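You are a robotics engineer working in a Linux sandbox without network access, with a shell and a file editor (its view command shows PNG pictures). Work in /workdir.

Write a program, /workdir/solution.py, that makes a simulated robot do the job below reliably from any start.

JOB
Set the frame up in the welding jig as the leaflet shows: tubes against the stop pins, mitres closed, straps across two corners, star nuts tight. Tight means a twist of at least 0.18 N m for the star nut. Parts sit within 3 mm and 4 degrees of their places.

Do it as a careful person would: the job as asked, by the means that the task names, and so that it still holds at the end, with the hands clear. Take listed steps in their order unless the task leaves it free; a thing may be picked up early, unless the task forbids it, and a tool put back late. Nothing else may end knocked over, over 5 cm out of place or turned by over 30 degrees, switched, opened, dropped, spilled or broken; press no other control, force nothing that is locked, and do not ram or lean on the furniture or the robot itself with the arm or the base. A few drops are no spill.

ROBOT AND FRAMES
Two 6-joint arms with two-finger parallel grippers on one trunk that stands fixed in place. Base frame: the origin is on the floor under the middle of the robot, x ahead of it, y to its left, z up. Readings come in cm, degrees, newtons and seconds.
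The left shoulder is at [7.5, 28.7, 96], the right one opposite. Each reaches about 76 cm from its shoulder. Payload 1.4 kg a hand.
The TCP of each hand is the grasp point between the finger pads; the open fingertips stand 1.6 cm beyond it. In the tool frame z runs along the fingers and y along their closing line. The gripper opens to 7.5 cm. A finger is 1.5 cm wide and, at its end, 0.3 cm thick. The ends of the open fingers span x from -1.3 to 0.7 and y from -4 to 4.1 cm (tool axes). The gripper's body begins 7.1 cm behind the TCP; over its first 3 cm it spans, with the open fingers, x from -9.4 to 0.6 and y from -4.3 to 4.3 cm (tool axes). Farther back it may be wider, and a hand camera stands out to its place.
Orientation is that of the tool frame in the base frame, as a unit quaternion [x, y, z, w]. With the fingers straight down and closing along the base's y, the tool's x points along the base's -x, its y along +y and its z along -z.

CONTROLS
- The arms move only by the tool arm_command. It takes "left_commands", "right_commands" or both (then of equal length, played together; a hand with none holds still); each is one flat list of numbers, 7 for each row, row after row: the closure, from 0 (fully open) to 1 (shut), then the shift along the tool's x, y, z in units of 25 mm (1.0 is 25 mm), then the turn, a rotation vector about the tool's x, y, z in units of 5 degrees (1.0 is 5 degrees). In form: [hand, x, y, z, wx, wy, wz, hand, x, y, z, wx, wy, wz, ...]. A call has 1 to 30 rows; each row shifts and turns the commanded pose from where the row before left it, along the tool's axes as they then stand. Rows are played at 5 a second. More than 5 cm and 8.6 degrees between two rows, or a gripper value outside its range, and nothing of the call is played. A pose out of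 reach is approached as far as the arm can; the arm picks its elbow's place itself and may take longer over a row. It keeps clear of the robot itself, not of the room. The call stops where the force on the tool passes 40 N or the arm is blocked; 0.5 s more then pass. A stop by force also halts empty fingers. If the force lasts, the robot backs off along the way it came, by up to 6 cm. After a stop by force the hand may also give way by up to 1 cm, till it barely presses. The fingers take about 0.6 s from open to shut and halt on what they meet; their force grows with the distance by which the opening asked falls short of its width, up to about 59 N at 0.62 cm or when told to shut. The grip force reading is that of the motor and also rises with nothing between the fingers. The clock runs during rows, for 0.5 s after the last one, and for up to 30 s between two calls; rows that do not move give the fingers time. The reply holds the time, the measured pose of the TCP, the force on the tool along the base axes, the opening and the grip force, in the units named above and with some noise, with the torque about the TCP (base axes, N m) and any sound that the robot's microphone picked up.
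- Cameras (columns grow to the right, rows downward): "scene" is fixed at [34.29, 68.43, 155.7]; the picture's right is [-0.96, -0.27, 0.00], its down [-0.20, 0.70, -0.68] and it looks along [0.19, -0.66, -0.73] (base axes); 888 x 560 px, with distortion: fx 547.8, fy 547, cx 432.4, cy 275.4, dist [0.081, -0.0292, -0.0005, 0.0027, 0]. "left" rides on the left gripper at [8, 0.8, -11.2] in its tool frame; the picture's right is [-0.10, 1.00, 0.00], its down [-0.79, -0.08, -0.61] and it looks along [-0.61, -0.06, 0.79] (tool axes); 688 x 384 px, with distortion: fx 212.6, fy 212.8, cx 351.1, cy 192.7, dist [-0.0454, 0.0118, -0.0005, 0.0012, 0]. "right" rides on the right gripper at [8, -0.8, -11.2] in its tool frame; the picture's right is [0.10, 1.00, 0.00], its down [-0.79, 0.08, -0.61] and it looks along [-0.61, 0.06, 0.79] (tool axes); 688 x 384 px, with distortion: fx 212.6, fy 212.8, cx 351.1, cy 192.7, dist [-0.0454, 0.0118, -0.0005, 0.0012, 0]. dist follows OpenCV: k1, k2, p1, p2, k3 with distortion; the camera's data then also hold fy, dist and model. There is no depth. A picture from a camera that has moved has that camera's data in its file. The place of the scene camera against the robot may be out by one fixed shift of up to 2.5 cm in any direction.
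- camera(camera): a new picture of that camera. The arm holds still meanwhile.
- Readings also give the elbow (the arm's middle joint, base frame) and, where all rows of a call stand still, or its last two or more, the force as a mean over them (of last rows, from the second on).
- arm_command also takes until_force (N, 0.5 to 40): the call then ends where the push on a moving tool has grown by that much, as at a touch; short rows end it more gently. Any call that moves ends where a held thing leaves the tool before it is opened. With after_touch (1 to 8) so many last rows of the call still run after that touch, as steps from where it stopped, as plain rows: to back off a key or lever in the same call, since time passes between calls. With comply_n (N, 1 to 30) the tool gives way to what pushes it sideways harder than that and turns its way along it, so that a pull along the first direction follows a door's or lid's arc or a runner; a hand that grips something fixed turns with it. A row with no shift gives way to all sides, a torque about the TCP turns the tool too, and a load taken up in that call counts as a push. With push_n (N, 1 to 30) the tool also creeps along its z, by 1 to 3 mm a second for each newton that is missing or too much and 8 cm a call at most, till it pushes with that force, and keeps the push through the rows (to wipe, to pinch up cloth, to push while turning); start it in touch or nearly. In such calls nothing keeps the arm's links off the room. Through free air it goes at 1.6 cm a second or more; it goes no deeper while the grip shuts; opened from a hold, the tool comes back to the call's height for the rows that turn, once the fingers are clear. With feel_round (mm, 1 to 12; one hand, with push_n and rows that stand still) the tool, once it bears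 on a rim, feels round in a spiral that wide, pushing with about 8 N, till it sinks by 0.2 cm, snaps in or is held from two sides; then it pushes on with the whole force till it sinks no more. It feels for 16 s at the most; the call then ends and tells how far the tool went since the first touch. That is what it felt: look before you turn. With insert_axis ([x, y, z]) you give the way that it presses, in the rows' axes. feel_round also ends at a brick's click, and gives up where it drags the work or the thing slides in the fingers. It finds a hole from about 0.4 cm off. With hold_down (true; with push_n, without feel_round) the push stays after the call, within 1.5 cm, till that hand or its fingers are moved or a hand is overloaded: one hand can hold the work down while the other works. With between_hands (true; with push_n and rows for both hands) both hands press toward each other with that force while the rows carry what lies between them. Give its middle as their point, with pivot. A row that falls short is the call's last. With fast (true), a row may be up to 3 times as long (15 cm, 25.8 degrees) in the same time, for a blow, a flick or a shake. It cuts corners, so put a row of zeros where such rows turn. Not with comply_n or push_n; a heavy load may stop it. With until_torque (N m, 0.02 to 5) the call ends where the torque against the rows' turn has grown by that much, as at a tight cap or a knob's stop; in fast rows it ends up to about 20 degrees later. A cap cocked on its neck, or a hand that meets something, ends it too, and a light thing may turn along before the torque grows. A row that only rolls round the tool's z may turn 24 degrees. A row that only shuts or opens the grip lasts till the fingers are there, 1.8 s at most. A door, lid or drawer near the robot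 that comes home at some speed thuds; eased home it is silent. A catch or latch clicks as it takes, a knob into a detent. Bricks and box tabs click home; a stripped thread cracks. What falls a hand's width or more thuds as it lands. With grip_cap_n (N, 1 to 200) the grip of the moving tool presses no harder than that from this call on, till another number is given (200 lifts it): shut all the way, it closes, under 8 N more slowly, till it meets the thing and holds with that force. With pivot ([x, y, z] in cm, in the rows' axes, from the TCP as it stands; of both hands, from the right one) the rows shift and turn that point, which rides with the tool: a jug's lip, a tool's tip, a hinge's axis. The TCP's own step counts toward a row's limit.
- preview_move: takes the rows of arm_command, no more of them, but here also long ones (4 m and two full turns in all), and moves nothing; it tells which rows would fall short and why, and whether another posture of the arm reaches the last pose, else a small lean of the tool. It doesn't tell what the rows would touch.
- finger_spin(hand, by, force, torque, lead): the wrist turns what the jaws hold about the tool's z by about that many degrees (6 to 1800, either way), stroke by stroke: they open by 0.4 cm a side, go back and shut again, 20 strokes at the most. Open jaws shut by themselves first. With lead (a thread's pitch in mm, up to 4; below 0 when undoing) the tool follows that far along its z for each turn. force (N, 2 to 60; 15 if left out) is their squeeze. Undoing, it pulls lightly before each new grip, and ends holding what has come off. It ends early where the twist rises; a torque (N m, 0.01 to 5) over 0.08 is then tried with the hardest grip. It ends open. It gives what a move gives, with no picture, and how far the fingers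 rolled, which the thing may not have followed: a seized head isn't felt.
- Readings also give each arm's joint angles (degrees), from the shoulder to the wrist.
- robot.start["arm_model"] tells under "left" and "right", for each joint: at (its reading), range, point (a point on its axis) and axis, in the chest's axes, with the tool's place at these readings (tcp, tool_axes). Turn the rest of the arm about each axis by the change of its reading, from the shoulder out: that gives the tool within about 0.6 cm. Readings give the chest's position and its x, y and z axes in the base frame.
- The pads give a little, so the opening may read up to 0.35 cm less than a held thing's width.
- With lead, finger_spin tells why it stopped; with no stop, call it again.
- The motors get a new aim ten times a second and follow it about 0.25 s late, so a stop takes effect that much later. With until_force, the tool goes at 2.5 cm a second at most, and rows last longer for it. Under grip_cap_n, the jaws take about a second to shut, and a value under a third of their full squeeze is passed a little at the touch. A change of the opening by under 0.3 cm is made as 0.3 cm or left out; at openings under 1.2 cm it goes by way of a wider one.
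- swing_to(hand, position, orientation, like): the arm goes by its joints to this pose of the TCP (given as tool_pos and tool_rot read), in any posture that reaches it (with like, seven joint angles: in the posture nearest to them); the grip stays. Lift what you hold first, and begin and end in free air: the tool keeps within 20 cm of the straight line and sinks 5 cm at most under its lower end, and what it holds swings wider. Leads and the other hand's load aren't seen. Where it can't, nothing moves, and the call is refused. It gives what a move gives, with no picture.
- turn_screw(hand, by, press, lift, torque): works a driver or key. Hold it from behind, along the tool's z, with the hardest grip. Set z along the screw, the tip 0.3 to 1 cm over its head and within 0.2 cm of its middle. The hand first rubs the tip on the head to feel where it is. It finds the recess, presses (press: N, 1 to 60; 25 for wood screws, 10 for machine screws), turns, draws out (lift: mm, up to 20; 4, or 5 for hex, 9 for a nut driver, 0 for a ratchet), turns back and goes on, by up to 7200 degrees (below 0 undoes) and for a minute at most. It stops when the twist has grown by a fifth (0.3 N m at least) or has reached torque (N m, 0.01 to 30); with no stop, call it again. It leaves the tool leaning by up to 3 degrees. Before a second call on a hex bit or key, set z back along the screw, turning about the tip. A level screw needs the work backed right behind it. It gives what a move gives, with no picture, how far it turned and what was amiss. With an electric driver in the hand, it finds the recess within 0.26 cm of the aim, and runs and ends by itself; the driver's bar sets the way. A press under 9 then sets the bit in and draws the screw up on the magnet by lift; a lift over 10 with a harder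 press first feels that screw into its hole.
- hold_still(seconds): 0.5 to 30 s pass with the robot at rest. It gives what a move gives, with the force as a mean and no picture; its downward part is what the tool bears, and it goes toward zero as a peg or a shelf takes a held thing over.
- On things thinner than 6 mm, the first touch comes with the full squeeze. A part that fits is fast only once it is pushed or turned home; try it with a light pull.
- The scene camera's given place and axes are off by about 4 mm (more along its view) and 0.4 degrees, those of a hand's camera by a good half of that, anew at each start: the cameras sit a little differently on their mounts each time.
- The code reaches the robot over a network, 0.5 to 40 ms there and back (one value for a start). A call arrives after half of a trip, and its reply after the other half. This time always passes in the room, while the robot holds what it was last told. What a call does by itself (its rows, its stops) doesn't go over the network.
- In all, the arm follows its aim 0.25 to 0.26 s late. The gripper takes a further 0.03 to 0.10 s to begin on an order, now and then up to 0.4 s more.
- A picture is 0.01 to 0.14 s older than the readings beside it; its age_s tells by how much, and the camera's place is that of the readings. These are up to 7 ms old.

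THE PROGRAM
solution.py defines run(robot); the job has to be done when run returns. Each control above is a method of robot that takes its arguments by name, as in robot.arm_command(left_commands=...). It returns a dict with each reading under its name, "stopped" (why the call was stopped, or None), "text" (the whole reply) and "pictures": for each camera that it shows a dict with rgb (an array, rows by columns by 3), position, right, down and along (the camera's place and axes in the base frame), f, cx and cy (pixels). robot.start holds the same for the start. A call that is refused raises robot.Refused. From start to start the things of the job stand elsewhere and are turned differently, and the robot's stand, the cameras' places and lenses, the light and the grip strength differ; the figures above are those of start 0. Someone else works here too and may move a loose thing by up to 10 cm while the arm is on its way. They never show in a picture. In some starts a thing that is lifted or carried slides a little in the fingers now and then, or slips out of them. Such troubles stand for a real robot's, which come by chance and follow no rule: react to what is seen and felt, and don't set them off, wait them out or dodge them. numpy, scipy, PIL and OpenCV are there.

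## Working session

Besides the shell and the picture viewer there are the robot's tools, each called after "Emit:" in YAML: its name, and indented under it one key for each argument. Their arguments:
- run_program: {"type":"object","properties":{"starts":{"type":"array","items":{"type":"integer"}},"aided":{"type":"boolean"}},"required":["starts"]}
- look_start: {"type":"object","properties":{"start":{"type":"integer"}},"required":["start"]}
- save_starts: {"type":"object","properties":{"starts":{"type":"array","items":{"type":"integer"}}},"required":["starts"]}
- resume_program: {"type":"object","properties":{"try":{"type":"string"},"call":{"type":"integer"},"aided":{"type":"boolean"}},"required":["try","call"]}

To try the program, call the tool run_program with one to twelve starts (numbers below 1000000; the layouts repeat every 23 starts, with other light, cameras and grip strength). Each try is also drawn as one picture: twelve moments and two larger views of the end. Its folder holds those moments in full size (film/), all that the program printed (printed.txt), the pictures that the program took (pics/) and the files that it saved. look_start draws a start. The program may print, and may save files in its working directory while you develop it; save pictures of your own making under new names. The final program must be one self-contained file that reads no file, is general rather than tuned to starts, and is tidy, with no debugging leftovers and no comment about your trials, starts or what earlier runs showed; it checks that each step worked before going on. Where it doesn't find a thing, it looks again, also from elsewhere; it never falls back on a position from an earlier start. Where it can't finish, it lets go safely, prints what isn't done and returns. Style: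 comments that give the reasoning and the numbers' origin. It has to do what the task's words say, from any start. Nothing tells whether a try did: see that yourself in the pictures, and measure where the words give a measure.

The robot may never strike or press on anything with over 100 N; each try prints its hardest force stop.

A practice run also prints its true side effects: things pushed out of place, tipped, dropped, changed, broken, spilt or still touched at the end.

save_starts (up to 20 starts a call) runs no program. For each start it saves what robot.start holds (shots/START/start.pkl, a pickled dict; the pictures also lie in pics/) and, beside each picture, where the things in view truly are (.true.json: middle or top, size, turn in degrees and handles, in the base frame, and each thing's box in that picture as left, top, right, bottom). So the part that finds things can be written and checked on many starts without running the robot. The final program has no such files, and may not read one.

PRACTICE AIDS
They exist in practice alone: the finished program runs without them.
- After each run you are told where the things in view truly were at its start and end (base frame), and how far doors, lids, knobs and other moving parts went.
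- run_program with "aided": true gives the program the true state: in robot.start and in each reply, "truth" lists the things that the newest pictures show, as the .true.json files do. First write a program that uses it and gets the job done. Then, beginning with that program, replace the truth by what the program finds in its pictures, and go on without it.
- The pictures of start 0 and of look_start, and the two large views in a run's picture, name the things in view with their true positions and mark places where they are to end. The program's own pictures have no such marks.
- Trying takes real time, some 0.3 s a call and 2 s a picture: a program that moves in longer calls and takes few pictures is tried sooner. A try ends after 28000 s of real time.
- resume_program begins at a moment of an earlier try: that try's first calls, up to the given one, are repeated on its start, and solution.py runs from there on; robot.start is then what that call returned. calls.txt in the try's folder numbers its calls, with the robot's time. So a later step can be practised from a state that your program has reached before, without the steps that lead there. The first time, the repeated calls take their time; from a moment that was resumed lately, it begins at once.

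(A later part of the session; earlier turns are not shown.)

View /tmp/a.png

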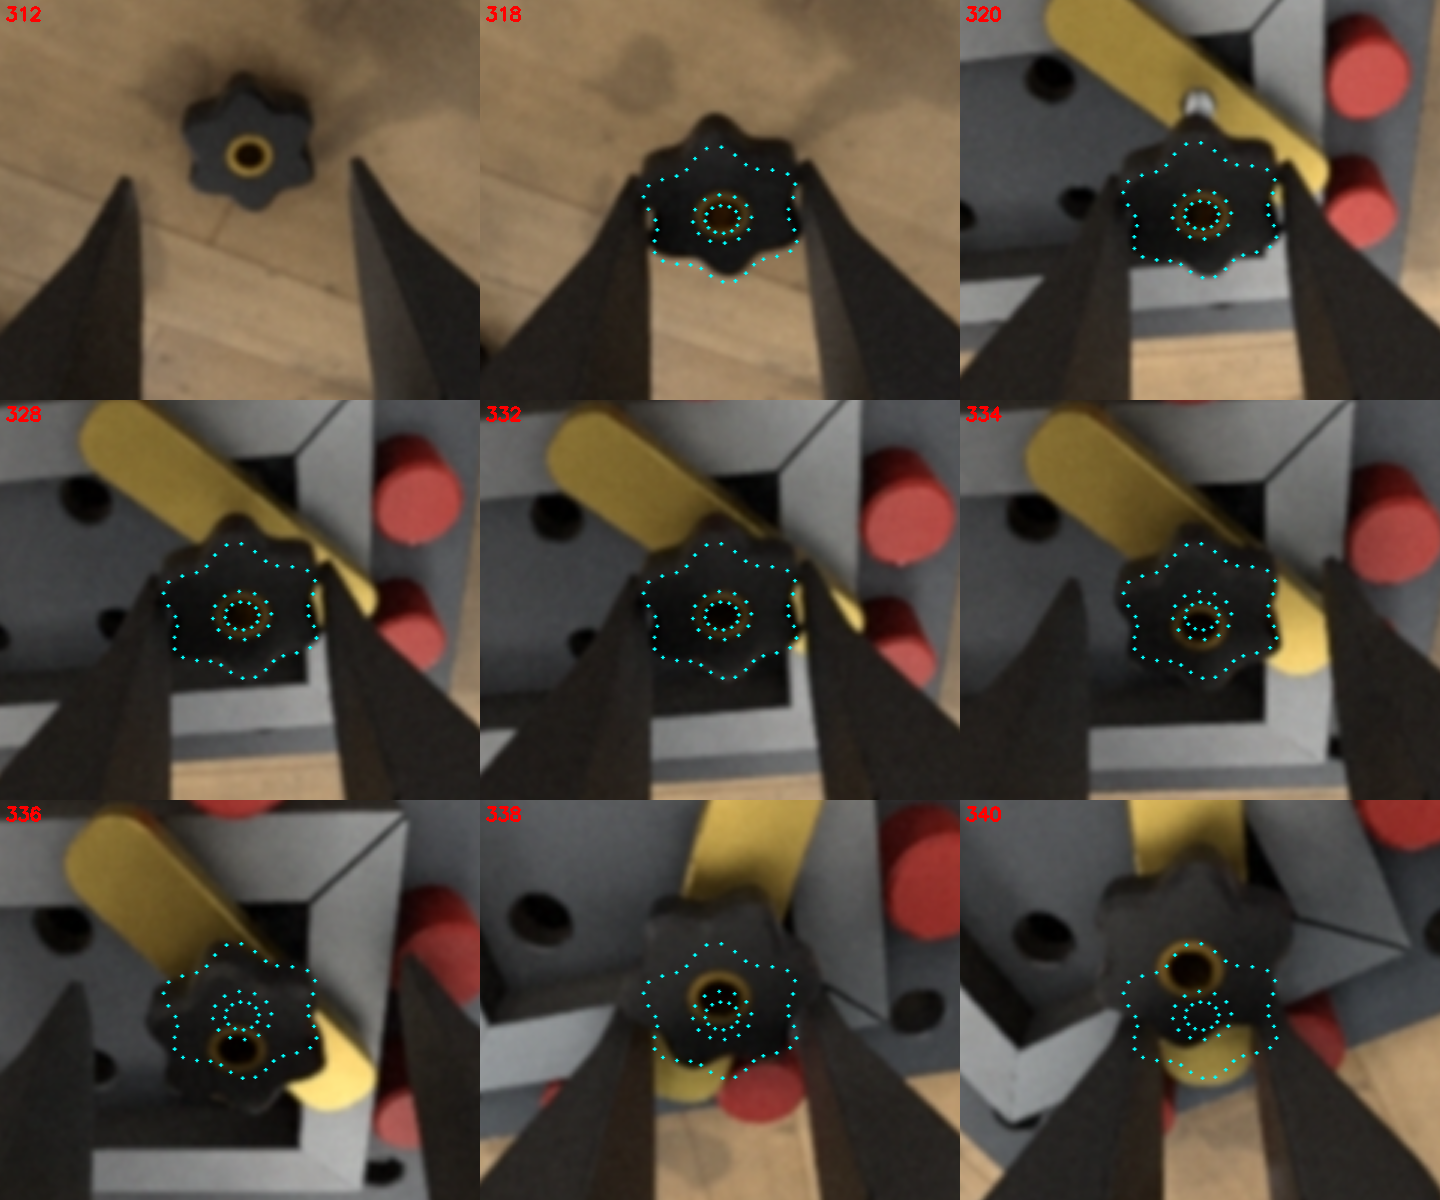

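```bash
cd /workdir; ls; wc -l src/*.py dev/*.py dev/*.sh; cat src/00_head.py src/10_parts.py
```

```text
__pycache__
dev
pics
runs
shots
solution.py
src
start0
   111 src/00_head.py
   119 src/10_parts.py
    52 src/15_hand.py
   224 src/20_view.py
   191 src/25_find.py
   282 src/30_arm.py
   172 src/40_plan.py
   193 src/50_bench.py
   200 src/60_hands.py
   248 src/70_job.py
     7 src/90_run.py
    23 dev/a1.py
    32 dev/a10.py
    26 dev/a2.py
    16 dev/a3.py
    35 dev/a4.py
    21 dev/a5.py
     7 dev/a6.py
    15 dev/a7.py
    17 dev/a8.py
    15 dev/a9.py
    20 dev/b1.py
     7 dev/b2.py
    17 dev/b3.py
    17 dev/b4.py
    37 dev/base0.py
    73 dev/c1.py
    19 dev/c2.py
    17 dev/c3.py
    27 dev/c4.py
    37 dev/e1.py
    41 dev/e2.py
    28 dev/e3.py
    63 dev/e4.py
    63 dev/e5.py
    29 dev/e6.py
    28 dev/e7.py
    39 dev/e8.py
    50 dev/e9.py
     8 dev/f1.py
    14 dev/f2.py
    37 dev/g1.py
    18 dev/g2.py
    21 dev/g3.py
    10 dev/g4.py
    21 dev/g5.py
    33 dev/h.py
    32 dev/j.py
     4 dev/jr.py
    15 dev/kin0.py
  1792 dev/lib.py
    64 dev/m.py
    21 dev/n1.py
    42 dev/n2.py
    14 dev/n3.py
    22 dev/p0.py
    16 dev/p1.py
    47 dev/p2.py
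    14 dev/r1.py
    13 dev/s1.py
     8 dev/s2.py
    15 dev/s3.py
    33 dev/s4.py
     8 dev/s5.py
     5 dev/s6.py
    31 dev/show.py
    55 dev/spy.py
    10 dev/t1.py
    12 dev/t2.py
    56 dev/t3.py
    70 dev/v0.py
    10 dev/w1.py
     6 dev/build.sh
     3 dev/res.sh
  5198 total
"""Sets a mitred frame up in the welding jig: pins, tubes, straps, star nuts.

Lengths are in cm and angles in degrees.  All places are given in the jig's frame: its
origin is on the table under the plate's middle, x points away from the yellow edge,
y to the left and z up.  The plate's grid of holes is the yardstick: every picture of a
hand camera that shows it corrects that arm's model.
"""
import cv2
import numpy as np
from scipy import ndimage
from scipy.linalg import block_diag
from scipy.spatial import ConvexHull
from scipy.spatial.transform import Rotation

DEG = np.pi / 180
UP = np.array([0.0, 0.0, 1.0])


class Trouble(Exception):
    """A step did not go as planned; the caller looks again and tries anew."""


class Stopped(Trouble):
    """The robot ended a move early."""


# ---------------------------------------------------------------- poses

def turn(axis, angle):
    """Rotation matrices about the x, y or z axis (0, 1, 2), for any array of angles."""
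    c, s = np.cos(np.multiply(angle, DEG)), np.sin(np.multiply(angle, DEG))
    i, j = (axis + 1) % 3, (axis + 2) % 3
    R = np.zeros(np.shape(angle) + (3, 3))
    R[..., axis, axis], R[..., i, i], R[..., j, j], R[..., i, j], R[..., j, i] = 1, c, c, -s, s
    return R


def pose(R=np.eye(3), p=(0, 0, 0)):
    T = np.zeros(np.broadcast_shapes(np.shape(R)[:-2], np.shape(p)[:-1]) + (4, 4))
    T[..., :3, :3], T[..., :3, 3], T[..., 3, 3] = R, p, 1
    return T


def inverse(T):
    return np.linalg.inv(T)


def apply(T, points):
    """Points carried by a pose; for an array of poses, all the points by each."""
    shift = T[:3, 3] if T.ndim == 2 else T[..., None, :3, 3]
    return np.asarray(points) @ np.swapaxes(T[..., :3, :3], -1, -2) + shift


def shifted(T, shift):
    T = T.copy()
    T[..., :3, 3] += shift
    return T


def nudged(T, step):
    """T shifted by step[:3] and turned about its own origin by the rotation vector step[3:]."""
    R = cv2.Rodrigues(np.asarray(step[3:], float) * DEG)[0]
    return pose(R @ T[:3, :3], T[:3, 3] + step[:3])


def gap(A, B):
    """The step that nudges A onto B."""
    spin = Rotation.from_matrix(B[:3, :3] @ A[:3, :3].T).as_rotvec(degrees=True)
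    return np.r_[B[:3, 3] - A[:3, 3], spin]


def norm(v):
    return np.linalg.norm(v, axis=-1)


def unit(v):
    return v / np.maximum(norm(v), 1e-9)[..., None]


def heading(v):
    return np.degrees(np.arctan2(v[1], v[0]))


def wrap(angle, period=360):
    return (angle + period / 2) % period - period / 2


def flat(x, y, z, yaw=0.0):
    return pose(turn(2, yaw), (x, y, z))


def circle(count):
    """Unit vectors evenly round the z axis."""
    return turn(2, np.arange(count) * 360 / count)[:, :, 0]


def pointing(yaw, lean=0.0, toward=0.0):
    """Fingers down, turned by yaw, then their tips swung out by lean toward a heading."""
    return turn(2, toward) @ turn(1, -lean) @ turn(2, yaw - toward) @ turn(1, 180)


def eased(count):
    """Shares of a way, the last being 1, in steps that are half as long at both ends."""
    share = np.arange(1, count + 1) / count
    return 0.5 * share + 0.5 * share ** 2 * (3 - 2 * share)


def slopes(function, count, step=1e-3):
    """A function's value at zero and its Jacobian there."""
    value = function(np.zeros(count))
    return value, np.stack([(function(e) - value) / step for e in np.eye(count) * step], -1)


# ---------------------------------------------------------------- the jig and its parts

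def at_height(outline, z):
    return np.c_[outline, np.full(len(outline), z)]


def planes_round(corners):
    """The faces of the corners' convex hull, as rows of outward normal and offset."""
    return np.unique(ConvexHull(corners).equations.round(4), axis=0)


def rounded(length, width, radius):
    arcs = circle(16)[:, :2].reshape(4, 4, 2)
    arcs = np.concatenate([arcs, np.roll(arcs, -1, 0)[:, :1]], 1)
    middles = np.array([(1, 1), (-1, 1), (-1, -1), (1, -1)]) * (length / 2 - radius, width / 2 - radius)
    return (middles[:, None] + radius * arcs).reshape(-1, 2)


def mitred(length):
    """A tube from above, its long side toward +y."""
    return [(length / 2, 1), (-length / 2, 1), (2 - length / 2, -1), (length / 2 - 2, -1)]


class Prism:
    """An outline in x and y (anticlockwise), drawn out from the height low to high."""

    def __init__(self, corners, low, high):
        corners = np.array(corners, float)[:, :2]
        # Long sides are cut into pieces of 0.5 cm at most: one look at the picture for each.
        self.outline = np.vstack([np.linspace(a, b, int(norm(b - a) / 0.5) + 1, endpoint=False)
                                  for a, b in zip(corners, np.roll(corners, -1, 0))])
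        self.low, self.high = low, high
        self.corners = np.vstack([at_height(corners, low), at_height(corners, high)])
        self.points = np.vstack([at_height(self.outline, low), at_height(self.outline, high)])
        self.planes = planes_round(self.corners)
        after = np.roll(self.outline, -1, 0)
        along = at_height(unit(after - self.outline), 0)
        self.rim = np.stack([at_height((self.outline + after) / 2, high), np.cross(along, UP), along])

    def edges(self, eye):
        """All pieces of edge that face the eye, like rim as (points, outward, along)."""
        middle, normal, along = self.rim
        front, found = ((eye - middle) * normal).sum(1) > 0, []
        for z, way in ((self.high, 1), (self.low, -1)):
            if (eye[2] - z) * way > 0:
                found.append(np.stack([at_height(middle[:, :2], z), normal, along]))
            else:
                found.append(np.stack([at_height(middle[:, :2], z), way * UP + 0 * normal, along])[:, front])
        for z in np.arange(self.low + 0.25, self.high - 0.2, 0.25):
            found.append(np.stack([at_height(self.outline, z), normal + np.roll(normal, 1, 0),
                                   UP + 0 * normal])[:, front != np.roll(front, 1)])
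        return np.concatenate(found, 1)

    def blocks(self, eye, points):
        """Which of the points the prism hides from the eye; its outer 0.5 mm do not count."""
        a = self.planes[:, :3] @ eye + self.planes[:, 3] + 0.05
        b = points @ self.planes[:, :3].T + self.planes[:, 3] + 0.05
        share = a / np.where(a == b, 1e-9, a - b)
        return np.where(a > b, share, 0).max(1, initial=0) < np.where(a > b, 1, share).min(1, initial=1)


class Kind:
    """A sort of thing: its prisms (the first has its colour), circles on its top, and its weight in N."""

    def __init__(self, name, count, tint, prisms, circles=(), period=360, weight=0.0):
        self.name, self.count, self.tint, self.prisms, self.period = name, count, tint, prisms, period
        self.weight = weight
        self.top, self.bottom = prisms[0].high, min(prism.low for prism in prisms)
        self.points, self.bore = np.vstack([prism.points for prism in prisms]), max(circles, default=0)
        self.circles = np.concatenate([np.zeros((3, 0, 3))] + [
            np.stack([circle(12) * radius + self.top * UP, circle(12), np.cross(UP, circle(12))])
            for radius in circles], 1)


class Part:
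    def __init__(self, kind, T):
        self.kind, self.T = kind, T

    @property
    def place(self):
        return self.T[:3, 3]

    def contains(self, points, margin=0.0):
        planes = self.kind.prisms[0].planes
        return (apply(inverse(self.T), points) @ planes[:, :3].T + planes[:, 3]).max(-1) < margin

    def hides(self, eye, points):
        back = inverse(self.T)
        return np.any([prism.blocks(apply(back, eye), apply(back, points)) for prism in self.kind.prisms], 0)


# All sizes were measured in the hand cameras' pictures, against the holes' pitch of 5 cm.
TABLE_HEIGHT = 74.0
BENCH = np.array([(25.0, -52.0), (78.0, 76.0)])     # base frame; at the right another bench adjoins
PLATE_TOP, PLATE_HALF, HOLE_RADIUS = 2.6, (10.0, 15.0), 0.8
STUDS = np.array([(-2.5, 7.5), (2.5, -7.5)])
# The holes' rims are eased, so their dark begins 0.4 mm under the plate's top.
HOLES = np.array([(x, y, PLATE_TOP - 0.04) for x in np.arange(-7.5, 8, 5) for y in np.arange(-12.5, 13, 5)
                  if norm(STUDS - (x, y)).min() > 1])
STUD_TOP = PLATE_TOP + 4.7
STAR = circle(36) * (1.67 + 0.22 * np.cos(np.arange(36) * 60 * DEG))[:, None]

# A pin's head is 2.4 cm high; its chamfers make it look a little lower.
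PIN = Kind("stop pin", 4, "red", [Prism(circle(24) * 1.24, -1.13, 1.17), Prism(circle(16) * 0.76, -3.2, -1.13)],
           period=15, weight=1.4)
LONG = Kind("long tube", 2, "grey", [Prism(mitred(22.35), -1, 1)], weight=2.7)
SHORT = Kind("short tube", 2, "grey", [Prism(mitred(12.35), -1, 1)], weight=1.4)
TUBES = (LONG, SHORT)
STRAP = Kind("strap", 2, "yellow", [Prism(rounded(9.75, 2.15, 0.87), -0.5, 0.5)], [0.48], 180, weight=1.5)
NUT = Kind("star nut", 2, "grey", [Prism(STAR, -0.05, 1.05), Prism(circle(12) * 0.9, -1.05, -0.05)], [0.38, 0.66], 60)
HOLDER = Kind("pin holder", 1, "green", [Prism(rounded(20.8, 5.6, 0.6), -1.2, 1.2)], period=180)
PLATE = Kind("plate", 1, "grey", [Prism(rounded(2 * PLATE_HALF[0], 2 * PLATE_HALF[1], 0.3), 0, PLATE_TOP)])
STUD = Kind("stud", 2, "grey", [Prism(circle(8) * 0.42, PLATE_TOP + 1.3, STUD_TOP),
                                Prism(circle(6) * 0.8, PLATE_TOP, PLATE_TOP + 1.3)])
STUD.points = np.vstack([at_height(circle(8)[:, :2] * 0.42, z) for z in np.arange(STUD_TOP, PLATE_TOP, -0.8)]
                        + [STUD.prisms[1].points])
JIG = [Part(PLATE, pose())] + [Part(STUD, flat(*stud, 0)) for stud in STUDS]
```

```bash
cd /workdir; cat src/15_hand.py src/20_view.py
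```

```text
# ---------------------------------------------------------------- the hand's shape

FULL_OPENING, FINGERTIP = 7.5, 1.6
# A finger as the hand's camera shows it, from tip to root, in the tool's frame: the height
# z, where its back edge lies in x, and its thickness.  Its front edge stays at x = 0.6.
FINGER = np.array([(1.6, -0.44, 0.30), (0, -1.83, 0.52), (-2, -3.08, 1.09), (-4, -6.0, 1.97),
                   (-5.3, -9.3, 2.45), (-6.6, -9.3, 2.75)])
FINGER_FRONT = 0.6


def box(*spans):
    return np.array(np.meshgrid(*spans)).reshape(3, -1).T


def hand_solids(opening):
    """The corners of the convex pieces that the fingers and the gripper's body consist of."""
    sections = [box((back, FINGER_FRONT), (opening / 2, opening / 2 + thick), z) for z, back, thick in FINGER]
    pieces = [np.vstack(sections[:3]), np.vstack(sections[2:])]
    return pieces + [piece * (1, -1, 1) for piece in pieces] + [box((-9.4, 0.7), (-4.6, 4.6), (-6.6, -20))]


def finger_points(opening):
    """Points over both fingers, the tips first, so close that no stud passes between them."""
    points = []
    for z in np.r_[FINGERTIP:-3:-0.4, -3.5:-7:-0.8]:
        back, thick = (np.interp(-z, -FINGER[:, 0], FINGER[:, k]) for k in (1, 2))
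        across = np.linspace(back, FINGER_FRONT, int((FINGER_FRONT - back) / 1.1) + 2)
        points.append(box(across, np.outer((1, -1), (opening / 2, opening / 2 + thick)).ravel(), z))
    return np.vstack(points)


# The gripper's body and the camera's cube of 3 cm, each with some mm to spare.
BODY_POINTS = np.vstack([box(np.linspace(-10, 1.2, 11), np.linspace(-5, 5, 9), -6.3),
                         box((-10, 1.2), np.linspace(-5, 5, 9), (-8, -10)),
                         box(np.linspace(6, 10.4, 5), np.linspace(-2.6, 2.6, 5), (-9.6, -11.8, -14))])


def hand_points(opening):
    return np.vstack([finger_points(opening), BODY_POINTS])


def finger_outline(opening):
    """The fingers' edges that the camera sees against the room: (points, outward, along)."""
    z, back, thick = FINGER[::-1].T
    front_z, back_z = np.linspace(1.1, -5, 22), np.linspace(1.3, -2, 14)
    front = np.c_[np.full(22, FINGER_FRONT), opening / 2 + np.interp(front_z, z, thick), front_z]
    rear = np.c_[np.interp(back_z, z, back), np.full(14, opening / 2), back_z]
    edges = np.array([np.r_[front, rear], np.repeat([(0, 1, 0), (0, -1, 0)], (22, 14), 0),
                      unit(np.r_[np.gradient(front, axis=0), np.gradient(rear, axis=0)])])
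    return np.concatenate([edges, edges * (1, -1, 1)], 1)
# ---------------------------------------------------------------- pictures

class View:
    """A picture with its lens and its camera's pose T (axes: right, down, along)."""

    def __init__(self, picture):
        self.K = np.array([[picture["f"], 0, picture["cx"]], [0, picture["fy"], picture["cy"]], [0, 0, 1]])
        self.dist = np.array(picture["dist"], float)
        axes = np.array([picture["right"], picture["down"], picture["along"]]).T
        self.T = pose(Rotation.from_matrix(axes).as_matrix(), picture["position"])
        self.rgb = cv2.GaussianBlur(picture["rgb"].astype(np.float32), (0, 0), 0.7)
        self.grey = self.rgb.mean(-1)
        self.free = np.ones(self.grey.shape, np.float32)     # 0 where the hand itself shows

    def project(self, points, T=None):
        T = self.T if T is None else T
        c = (points - T[:3, 3]) @ T[:3, :3]
        depth = np.maximum(c[..., 2], 1e-3)
        # The lens formula folds back far outside the picture, so such points are held off.
        x, y = np.clip(c[..., 0] / depth, -2.5, 2.5), np.clip(c[..., 1] / depth, -2.5, 2.5)
        k1, k2, p1, p2, k3 = self.dist
        r = x * x + y * y
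        gain = 1 + r * (k1 + r * (k2 + r * k3))
        u = x * gain + 2 * p1 * x * y + p2 * (r + 2 * x * x)
        v = y * gain + 2 * p2 * x * y + p1 * (r + 2 * y * y)
        return np.stack([self.K[0, 0] * u + self.K[0, 2], self.K[1, 1] * v + self.K[1, 2]], -1)

    def rays(self, pixels):
        n = cv2.undistortPointsIter(np.array(pixels, float).reshape(-1, 1, 2), self.K, self.dist,
                                    None, None, (cv2.TERM_CRITERIA_COUNT, 20, 0)).reshape(-1, 2)
        return unit(np.c_[n, np.ones(len(n))] @ self.T[:3, :3].T)

    def ground(self, pixels, z):
        """Where the pixels' rays meet the level z."""
        d = self.rays(pixels)
        return self.T[:3, 3] + d * ((z - self.T[2, 3]) / np.minimum(d[:, 2], -1e-3))[:, None]

    @staticmethod
    def sample(image, pixels):
        """The image between its pixels; 0 outside."""
        if not pixels.size:
            return np.zeros(pixels.shape[:-1] + image.shape[2:])
        uv = pixels.astype(np.float32).reshape(-1, pixels.shape[-2], 2)
        out = cv2.remap(image, uv[..., 0], uv[..., 1], cv2.INTER_LINEAR)
        return out.reshape(pixels.shape[:-1] + image.shape[2:])

    def paint(self, image, solids, T, margin):
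        """Blanks an image where convex solids show, and so many pixels round them."""
        for corners in solids:
            outline = cv2.convexHull(np.rint(self.project(corners, T)).astype(np.int32))
            cv2.fillConvexPoly(image, outline, 0)
            cv2.polylines(image, [outline], True, 0, 2 * margin)

    def sees(self, points):
        return self.sample(self.free, self.project(points)) > 0.99

    def doubt_at(self, point):
        """The covariance with which the error of the camera's pose displaces a point."""
        lever = np.c_[np.eye(3), np.cross(np.eye(3), point - self.T[:3, 3]).T * DEG]
        return lever @ self.doubt @ lever.T + 0.02 ** 2 * np.eye(3)


def grid(middle, reach, z, step):
    """A field of points at the level z, for looking at a picture as if from above."""
    x, y = np.meshgrid(*(m + np.arange(-r, r + 1e-6, step) for m, r in zip(middle, np.broadcast_to(reach, 2))),
                       indexing="ij")
    return np.stack([x, y, np.full_like(x, z)], -1)


def find_edges(view, image, points, outward, along, reach, T=None, darker=False):
    """Seeks, across each piece of outline, the steepest rise of the image toward the outside.

    In a colour image a change either way counts, but only a fall where darker is true.
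    Returns the pixels found, the outline's normals in the picture and the rise per pixel.
    """
    uv = view.project(points, T)
    tangent = unit(view.project(points + 0.01 * along, T) - uv)
    normal = tangent[:, ::-1] * (1, -1)
    normal *= np.sign(((view.project(points + 0.01 * outward, T) - uv) * normal).sum(1))[:, None]
    steps = np.arange(-reach - 1.5, reach + 1.51, 0.5)
    line = uv[:, None] + steps[:, None] * normal[:, None]
    profile = sum(view.sample(image, line + side * tangent[:, None]) for side in (-0.7, 0, 0.7)) / 3
    rise = 2 * ndimage.gaussian_filter1d(profile, 1.2, axis=1, order=1, mode="nearest")
    if rise.ndim == 3:
        rise = norm(rise) * ((rise.sum(-1) < 0) | ~np.reshape(darker, (-1, 1)))
    clear = ndimage.minimum_filter1d(view.sample(view.free, line), 7, axis=1, mode="nearest") > 0.99
    peak = (rise[:, 1:-1] > rise[:, :-2]) & (rise[:, 1:-1] >= rise[:, 2:]) & clear[:, 1:-1]
    merit = peak * rise[:, 1:-1] * np.exp(-0.5 * (steps[1:-1] / reach) ** 2)
    i, k = np.arange(len(uv)), merit.argmax(1) + 1
    a, b, c = rise[i, k - 1], rise[i, k], rise[i, k + 1]
    offset = steps[k] + 0.25 * np.clip((a - c) / np.minimum(a - 2 * b + c, -1e-9), -2, 2)
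    return uv + offset[:, None] * normal, normal, np.where(merit.max(1) > 0, b, 0)


def robust_step(misses, jacobian, weights, prior, drift, scale):
    """Least squares that discounts misses beyond scale pixels.

    prior is the information on the unknowns beforehand, drift how far they have left their
    prior mean.  Returns the step, the information that the misses add and their weights.
    """
    step = np.zeros(jacobian.shape[1])
    for _ in range(6):
        w = weights / (1 + ((misses + jacobian @ step) / scale) ** 2) ** 1.5
        info = (jacobian * w[:, None]).T @ jacobian
        step = -np.linalg.solve(info + prior, jacobian.T @ (w * misses) + prior @ drift)
    return step, info, w


# ---------------------------------------------------------------- seeing the plate

def dark_spots(view, middle, reach, z):
    """Places at the level z that are darker than a ring round them, as the holes are."""
    points = grid(middle, reach, z, 0.2)
    uv = view.project(points)
    shade = cv2.GaussianBlur(np.log(view.sample(view.grey, uv) + 6), (0, 0), 1.7)
    ring = np.stack([np.roll(shade, tuple(d), (0, 1)) for d in np.rint(circle(8)[:, :2] * 7).astype(int)])
    depth = (np.sort(ring, 0)[1] - shade) * (ndimage.minimum_filter(view.sample(view.free, uv), 9) > 0.99)
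    peaks = (depth == ndimage.maximum_filter(depth, 11)) & (depth > 0.2)
    return points[peaks], uv[peaks]


def lay_grid(spots, yaws, scales, reach):
    """The best ways to lay the plate's holes on the spots: (score, yaw, scale, middle)."""
    low = spots[:, :2].min(0) - 40
    field = np.ones(np.ceil((spots[:, :2].max(0) + 40 - low) / 0.2).astype(int), np.uint8)
    field[tuple(np.rint((spots[:, :2] - low) / 0.2).astype(int).T)] = 0
    field = np.exp(-(cv2.distanceTransform(field, cv2.DIST_L2, 5) * 0.2 / 0.9) ** 2)
    ways = []
    for yaw in yaws:
        for scale in scales:
            holes = (HOLES @ turn(2, yaw).T)[:, :2] * scale
            middles = (spots[:, None, :2] - holes).reshape(-1, 2)
            middles = middles[norm(middles) < reach]
            if len(middles):
                cells = np.rint((middles[:, None] + holes - low) / 0.2).astype(int)
                score = field[cells[..., 0], cells[..., 1]].sum(1)
                ways.append((score.max(), yaw, scale, middles[score.argmax()]))
    return sorted(ways, key=lambda way: -way[0])


def fit_spots(view, T, pixels, holes, prior):
    """Moves the camera pose T so that the holes fall on the pixels where they were seen."""
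    start = T
    for scale in (12, 4, 2):
        misses, J = slopes(lambda s: (view.project(holes, nudged(T, s)) - pixels).ravel(), 6)
        T = nudged(T, robust_step(misses, J, np.ones(len(misses)), prior, gap(start, T), scale)[0])
    return T


def fit_rims(view, T, holes, expected, prior):
    """Fits the camera pose T to the holes' rims: (pose, information, holes that agree)."""
    outward = np.tile(circle(16), (len(holes), 1))
    centres = np.repeat(holes, 16, 0)
    # Blur makes dark holes look smaller, so their radius is a seventh unknown.
    prior7, widen = np.diag(np.full(7, 1 / 0.04 ** 2)), 0.0
    prior7[:6, :6] = prior
    for reach in (3, 2, 1.5):
        rims = centres + (HOLE_RADIUS + widen) * outward
        found, normal, rise = find_edges(view, view.grey, rims, outward, np.cross(UP, outward), reach, T)
        misses, J = slopes(lambda s: ((view.project(rims + s[6] * outward, nudged(T, s[:6])) - found)
                                      * normal).sum(1), 7)
        step, info, w = robust_step(misses, J, np.clip(rise / 3 - 0.5, 0, 1), prior7,
                                    np.r_[gap(expected, T), widen], reach / 2.5)
        T, widen = nudged(T, step[:6]), widen + step[6]
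    info = info[:6, :6] - np.outer(info[:6, 6], info[6, :6]) / (info[6, 6] + prior7[6, 6])
    return T, info, w.reshape(-1, 16).mean(1) > 0.4


def yellow_edge(view, T):
    """How much yellower the plate's near edge is than its far edge, with the camera at T."""
    def yellowness(x):
        points = np.c_[np.full(15, x), np.linspace(-12, 12, 15), np.full(15, PLATE_TOP)]
        rgb = view.sample(view.rgb, view.project(points, T)) + 6
        return np.percentile(np.log(rgb[:, 1] / rgb[:, 2]), 70)
    return yellowness(0.3 - PLATE_HALF[0]) - yellowness(PLATE_HALF[0] - 0.6)


def search_plate(view):
    """The camera's pose over the plate, wherever on the bench that stands, or None.

    The view's own pose is the one that the robot reads, in the base frame.
    """
    z = TABLE_HEIGHT + PLATE_TOP
    spots, pixels = dark_spots(view, np.mean(BENCH, 0), np.ptp(BENCH, axis=0) / 2 + 5, z)
    if len(spots) < 12:
        return None
    # Readings that are 6 degrees out stretch the view from above by up to a tenth.
    loose = np.diag(1 / np.array([4.0, 4, 4, 6, 6, 6]) ** 2)
    best, most = None, 14           # a grid laid one step beside the true one explains fewer
    for _, yaw, scale, middle in lay_grid(spots, np.arange(-90, 90, 3), (0.9, 0.95, 1, 1.05, 1.1), 200)[:6]:
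        for half_turn in (0, 180):
            plate = flat(*middle, z - PLATE_TOP, yaw + half_turn)
            apart = norm(apply(plate, HOLES * (scale, scale, 1))[:, None] - spots)
            near = apart.min(1) < 1.3
            T = fit_spots(view, inverse(plate) @ view.T, pixels[apart.argmin(1)[near]], HOLES[near], loose)
            T, _, agree = fit_rims(view, T, HOLES, T, loose)
            if agree.sum() > most and yellow_edge(view, T) > 0.3:
                best, most = T, agree.sum()
    return best


def sight_plate(view, holes, spread):
    """Corrects view.T, whose covariance is spread, by the holes; returns the information won."""
    holes = holes[view.sees(holes)]
    # Holes that are seen flatter than 14 degrees are slits of two pixels or so.
    holes = holes[unit(view.T[:3, 3] - holes)[:, 2] > 0.25]
    if len(holes) < 3:
        return None
    prior, T = inverse(spread), view.T
    spots, pixels = dark_spots(view, (0, 0), 17, PLATE_TOP)
    ways = lay_grid(spots, (-3, -1.5, 0, 1.5, 3), (1,), 2.3) if len(spots) else []   # under half a pitch
    if ways and ways[0][0] > 2.5:
        apart = norm(apply(flat(*ways[0][3], 0, ways[0][1]), holes)[:, None] - spots)
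        near = apart.min(1) < 1.0
        if near.sum() >= 3:
            T = fit_spots(view, T, pixels[apart.argmin(1)[near]], holes[near], prior / 4)
    T, _, agree = fit_rims(view, T, holes, view.T, prior)
    if agree.sum() < 3:
        return None
    view.T, info, agree = fit_rims(view, T, holes[agree], view.T, prior)
    view.holes = int(agree.sum())
    return info
```

```bash
cd /workdir; cat src/25_find.py
```

```text
# ---------------------------------------------------------------- seeing the parts

def ramp(value, low, high):
    return np.clip((value - low) / (high - low), 0, 1)


def hues(rgb):
    """Log ratios red/green and green/blue, which light and shade hardly change."""
    return -np.diff(np.log(rgb + 8))


def wood_hue(view):
    """The hues of the bench round the plate: the reference that takes out a camera's colour cast."""
    points = grid((2, 0), (14, 30), 0, 1.0)
    points = points[(abs(points[..., :2]) > np.add(PLATE_HALF, 2)).any(-1) & view.sees(points)]
    return np.median(hues(view.sample(view.rgb, view.project(points))), 0)


def tint_maps(view, wood):
    """How red, yellow, green and grey each pixel is, from 0 to 1.

    The ramps lie about half way between the wood's hues and those of the parts in glare.
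    """
    warm, sunny = np.moveaxis(hues(cv2.GaussianBlur(view.rgb, (0, 0), 0.6)) - wood, -1, 0)
    red, green = ramp(warm, 0.22, 0.45), ramp(-warm, 0.28, 0.42)
    neither = (1 - red) * (1 - green)
    return {"red": red, "green": green, "grey": ramp(-sunny, 0.07, 0.17) * neither,
            "yellow": ramp(sunny - 0.6 * warm, 0.12, 0.24) * ramp(sunny, 0, 0.1) * neither}


def detail(eye, points):
    """Pixels to the cm on a level surface, in its foreshortened direction (the lens has f = 212)."""
    way = eye - points
    return 212 * np.maximum(way[..., 2], 0) / (way ** 2).sum(-1)


def in_sight(view, points, others):
    """Which points show in the picture, hidden neither by the hand nor by other things."""
    seen, eye = view.sees(points), view.T[:3, 3]
    for other in others:
        if seen.any() and norm(other.place - points.mean(0)) < 24:
            seen &= ~other.hides(eye, points)
    return seen


def outline_misses(view, part, others, reach):
    """Compares a part's edges with a picture: their misses in pixels, slopes and weights.

    Of flat things only the top face counts, as their sides mirror the bench.  An edge counts
    where the part's own colour lies just inside it.
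    """
    kind, camera = part.kind, inverse(part.T) @ view.T
    pieces = [prism.edges(camera[:3, 3]) for prism in kind.prisms] if kind is PIN else [kind.prisms[0].rim, kind.circles]
    points, outward, along = np.concatenate(pieces, 1)
    world = apply(part.T, points)
    seen = in_sight(view, world, others + [part] * (kind is PIN))
    if not seen.any():
        return np.zeros(0), np.zeros((0, 6)), np.zeros(0)
    coloured, world = (np.arange(len(points)) < pieces[0].shape[1])[seen], world[seen]
    # At a mitre, a tube ends where the dark gap begins, not where the next tube does.
    beyond = apply(part.T, (points + 0.7 * outward - 0.5 * UP)[seen])
    mitre = np.any([other.contains(beyond) for other in others if other.kind in TUBES and kind in TUBES], 0)
    found, normal, rise = find_edges(view, view.rgb, points[seen], outward[seen], along[seen], reach, camera, mitre)
    own = view.sample(view.tints[kind.tint], found - 2 * normal)
    weight = ramp(rise, 1.5, 5) * np.where(coloured, own, 1 - own if kind is PIN else 1)
    misses = ((view.project(world + 0.01 * np.eye(4, 3, -1)[:, None]) - found) * normal).sum(-1)
    slope = (misses[1:] - misses[0]).T / 0.01
    return misses[0], np.c_[slope, np.cross(world - part.place, slope) * DEG], weight


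def freedom(shift, spin, axes=np.eye(3)):
    """The information of a prior with these spreads along and about three axes."""
    A = np.kron(np.eye(2), axes)
    return A @ np.diag(1 / np.r_[shift, spin] ** 2.0) @ A.T


FOUND = 0.38            # a thing that is there has a fit of 0.45 to 0.95
RESTING = freedom((1.5, 1.5, 0.03), (0.3, 0.3, 15))
ON_STUD = freedom((0.03, 0.03, 0.6), (0.3, 0.3, 15))


def fit_part(views, part, others, prior=RESTING, reaches=(6, 4, 2.5, 2)):
    """The part, moved onto its edges in the pictures; each may show it displaced by its own doubt.

    Its fit is the share of the edges in sight that are found, its seen how many are in sight,
    and its apparent pose the one in the last picture.
    """
    T, offsets = part.T, np.zeros((len(views), 3))
    if part.kind is PIN:            # a turn about its own axis does not show
        prior = prior + freedom((1e3, 1e3, 1e3), (1e3, 1e3, 0.01), T[:3, :3])
    prior = block_diag(prior, *(inverse(view.doubt_at(part.place)) for view in views))
    for reach in reaches:
        misses, J, weights = zip(*(outline_misses(view, Part(part.kind, shifted(T, offset)), others, reach)
                                   for view, offset in zip(views, offsets)))
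        step, _, agree = robust_step(np.concatenate(misses), np.c_[np.vstack(J), block_diag(*(j[:, :3] for j in J))],
                                     np.concatenate(weights), prior, np.r_[gap(part.T, T), offsets.ravel()], reach / 2)
        T, offsets = nudged(T, step[:6]), offsets + step[6:].reshape(-1, 3)
    fitted = Part(part.kind, T)
    fitted.seen, fitted.apparent = len(agree), shifted(T, offsets[-1])
    fitted.share = agree.sum() / max(len(agree), 0.4 * len(part.kind.prisms[0].outline))
    # A tube that lies shifted along itself still has its long edges in place, but not its ends.
    sideways = np.vstack(J)[:, :3] @ T[:3, :2]
    found, shown = ((sideways.T * weights) @ sideways + 20 * np.eye(2) for weights in (agree, 1))
    fitted.worst = np.linalg.eigvals(np.linalg.solve(shown, found)).real.min()
    fitted.fit = min(fitted.share, fitted.worst + 0.15)
    return fitted


def from_above(views, tint, points, others):
    """How much of a tint the pictures show at the points, the finer views counting more."""
    total, weights = 0, 1.0
    for view in views:
        uv = view.project(points)
        free = view.sample(view.free, uv)
        # A pixel's width and the doubt of the camera's pose both blur the place.
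        blur = 1 / np.clip(detail(view.T[:3, 3], points), 0.01, 8) ** 2 + np.trace(view.doubt_at(points.mean((0, 1)))) / 3
        weight = free / blur
        shown = view.tints[tint].copy()
        for other in others:            # what is known already must not be found a second time
            if other.kind.tint == tint:
                view.paint(shown, [other.kind.prisms[0].corners], inverse(other.T) @ view.T, 1)
        total, weights = total + weight * view.sample(shown, uv), weights + weight
    return (total / weights).astype(np.float32)


def stencil(outline, step, bore=0.0):
    """A filter that gives the mean inside an outline less the mean in a band round it and in its bore."""
    half = int(norm(outline).max() / step) + 5
    inside = np.zeros((2 * half + 1,) * 2, np.uint8)
    cv2.fillPoly(inside, [np.rint((outline[:, ::-1] / step + half) * 16).astype(np.int32)], 1, shift=4)
    band = cv2.dilate(inside, np.ones((5, 5), np.uint8)) - inside
    radii = norm(grid((0, 0), half, 0, 1)) * step
    inside = cv2.erode(inside, np.ones((3, 3), np.uint8)) * (radii >= 1.2 * bore)
    band = band + 5 * (radii < 0.8 * bore)
    return (inside / inside.sum() - band / band.sum()).astype(np.float32)


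def peaks(score, least, count):
    """The cells of a map's highest local maxima."""
    cells = np.argwhere((score == ndimage.maximum_filter(score, 7)) & (score > least))
    return [tuple(cell) for cell in cells[np.argsort(-score[tuple(cells.T)])[:count]]]


def flat_guesses(views, kind, others, middle, reach, support):
    """Poses at which a flat thing's top face fits its colour in the view from above."""
    points = grid(middle, reach, support + kind.top - kind.bottom, 0.25)
    shown, yaws = from_above(views, kind.tint, points, others), np.arange(0, kind.period, 4)
    outline = at_height(kind.prisms[0].outline, 0)
    scores = np.array([cv2.filter2D(shown, -1, stencil((outline @ turn(2, yaw).T)[:, :2], 0.25, kind.bore),
                                    borderType=cv2.BORDER_CONSTANT) for yaw in yaws])
    return [(flat(*points[cell][:2], support - kind.bottom, yaws[scores[:, cell[0], cell[1]].argmax()] + flip), RESTING)
            for cell in peaks(scores.max(0), 0.35, 3) for flip in ((0, 180) if kind.period == 360 else (0,))]


def pin_guesses(views, others, middle, reach):
    """Poses of a pin under the reddest places: standing, leaning, lying or on its head."""
    lying = [turn(2, yaw) @ turn(1, 90) for yaw in range(0, 360, 30)]
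    leaning = [turn(2, yaw) @ turn(1, 30) for yaw in range(0, 360, 60)]
    disc, guesses = stencil(circle(16)[:, :2] * 1.2, 0.25).clip(-0.004), []
    # The head's height: on the bench, standing on its shank, in the holder, on or in the plate.
    for z, turns in ((1.24, lying + [turn(1, 180)]), (3.2, [np.eye(3)] + leaning), (3.6, [np.eye(3)]),
                     (PLATE_TOP + 1.2, lying + [np.eye(3)])):
        points = grid(middle, reach, z, 0.25)
        score = cv2.filter2D(from_above(views, "red", points, others), -1, disc)
        if z > PLATE_TOP + 1:
            score *= (abs(points[..., :2]) < PLATE_HALF).all(-1)
        for cell in peaks(score, 0.35, 2):
            for R in turns:
                guesses.append((pose(R, points[cell]), RESTING if R[2, 2] < 0.5 or R[2, 2] == 1 else
                                freedom((1.5, 1.5, 0.3), (10, 10, 1))))
    return guesses


def finest(views, place):
    """The four views that show a place in most detail."""
    return sorted((view for view in views if view.sees(place[None])[0]), key=lambda view: -detail(view.T[:3, 3], place))[:4]


def seek(views, kind, others, middle, reach):
    """One more thing of a kind within reach of a middle, beside the others; or None."""
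    guesses = (pin_guesses(views, others, middle, reach) if kind is PIN else
               flat_guesses(views, kind, others, middle, reach, 0))
    rough = []
    for T, prior in guesses:
        if best := finest(views, T[:3, 3]):
            rough.append((fit_part(best, Part(kind, T), others, prior, (6, 3)), best, prior))
    rough.sort(key=lambda entry: -entry[0].fit)
    fine = [fit_part(best, part, others, prior, (3, 2, 2)) for part, best, prior in rough[:4]]
    return max((part for part in fine if part.fit > FOUND), key=lambda part: part.fit, default=None)
```

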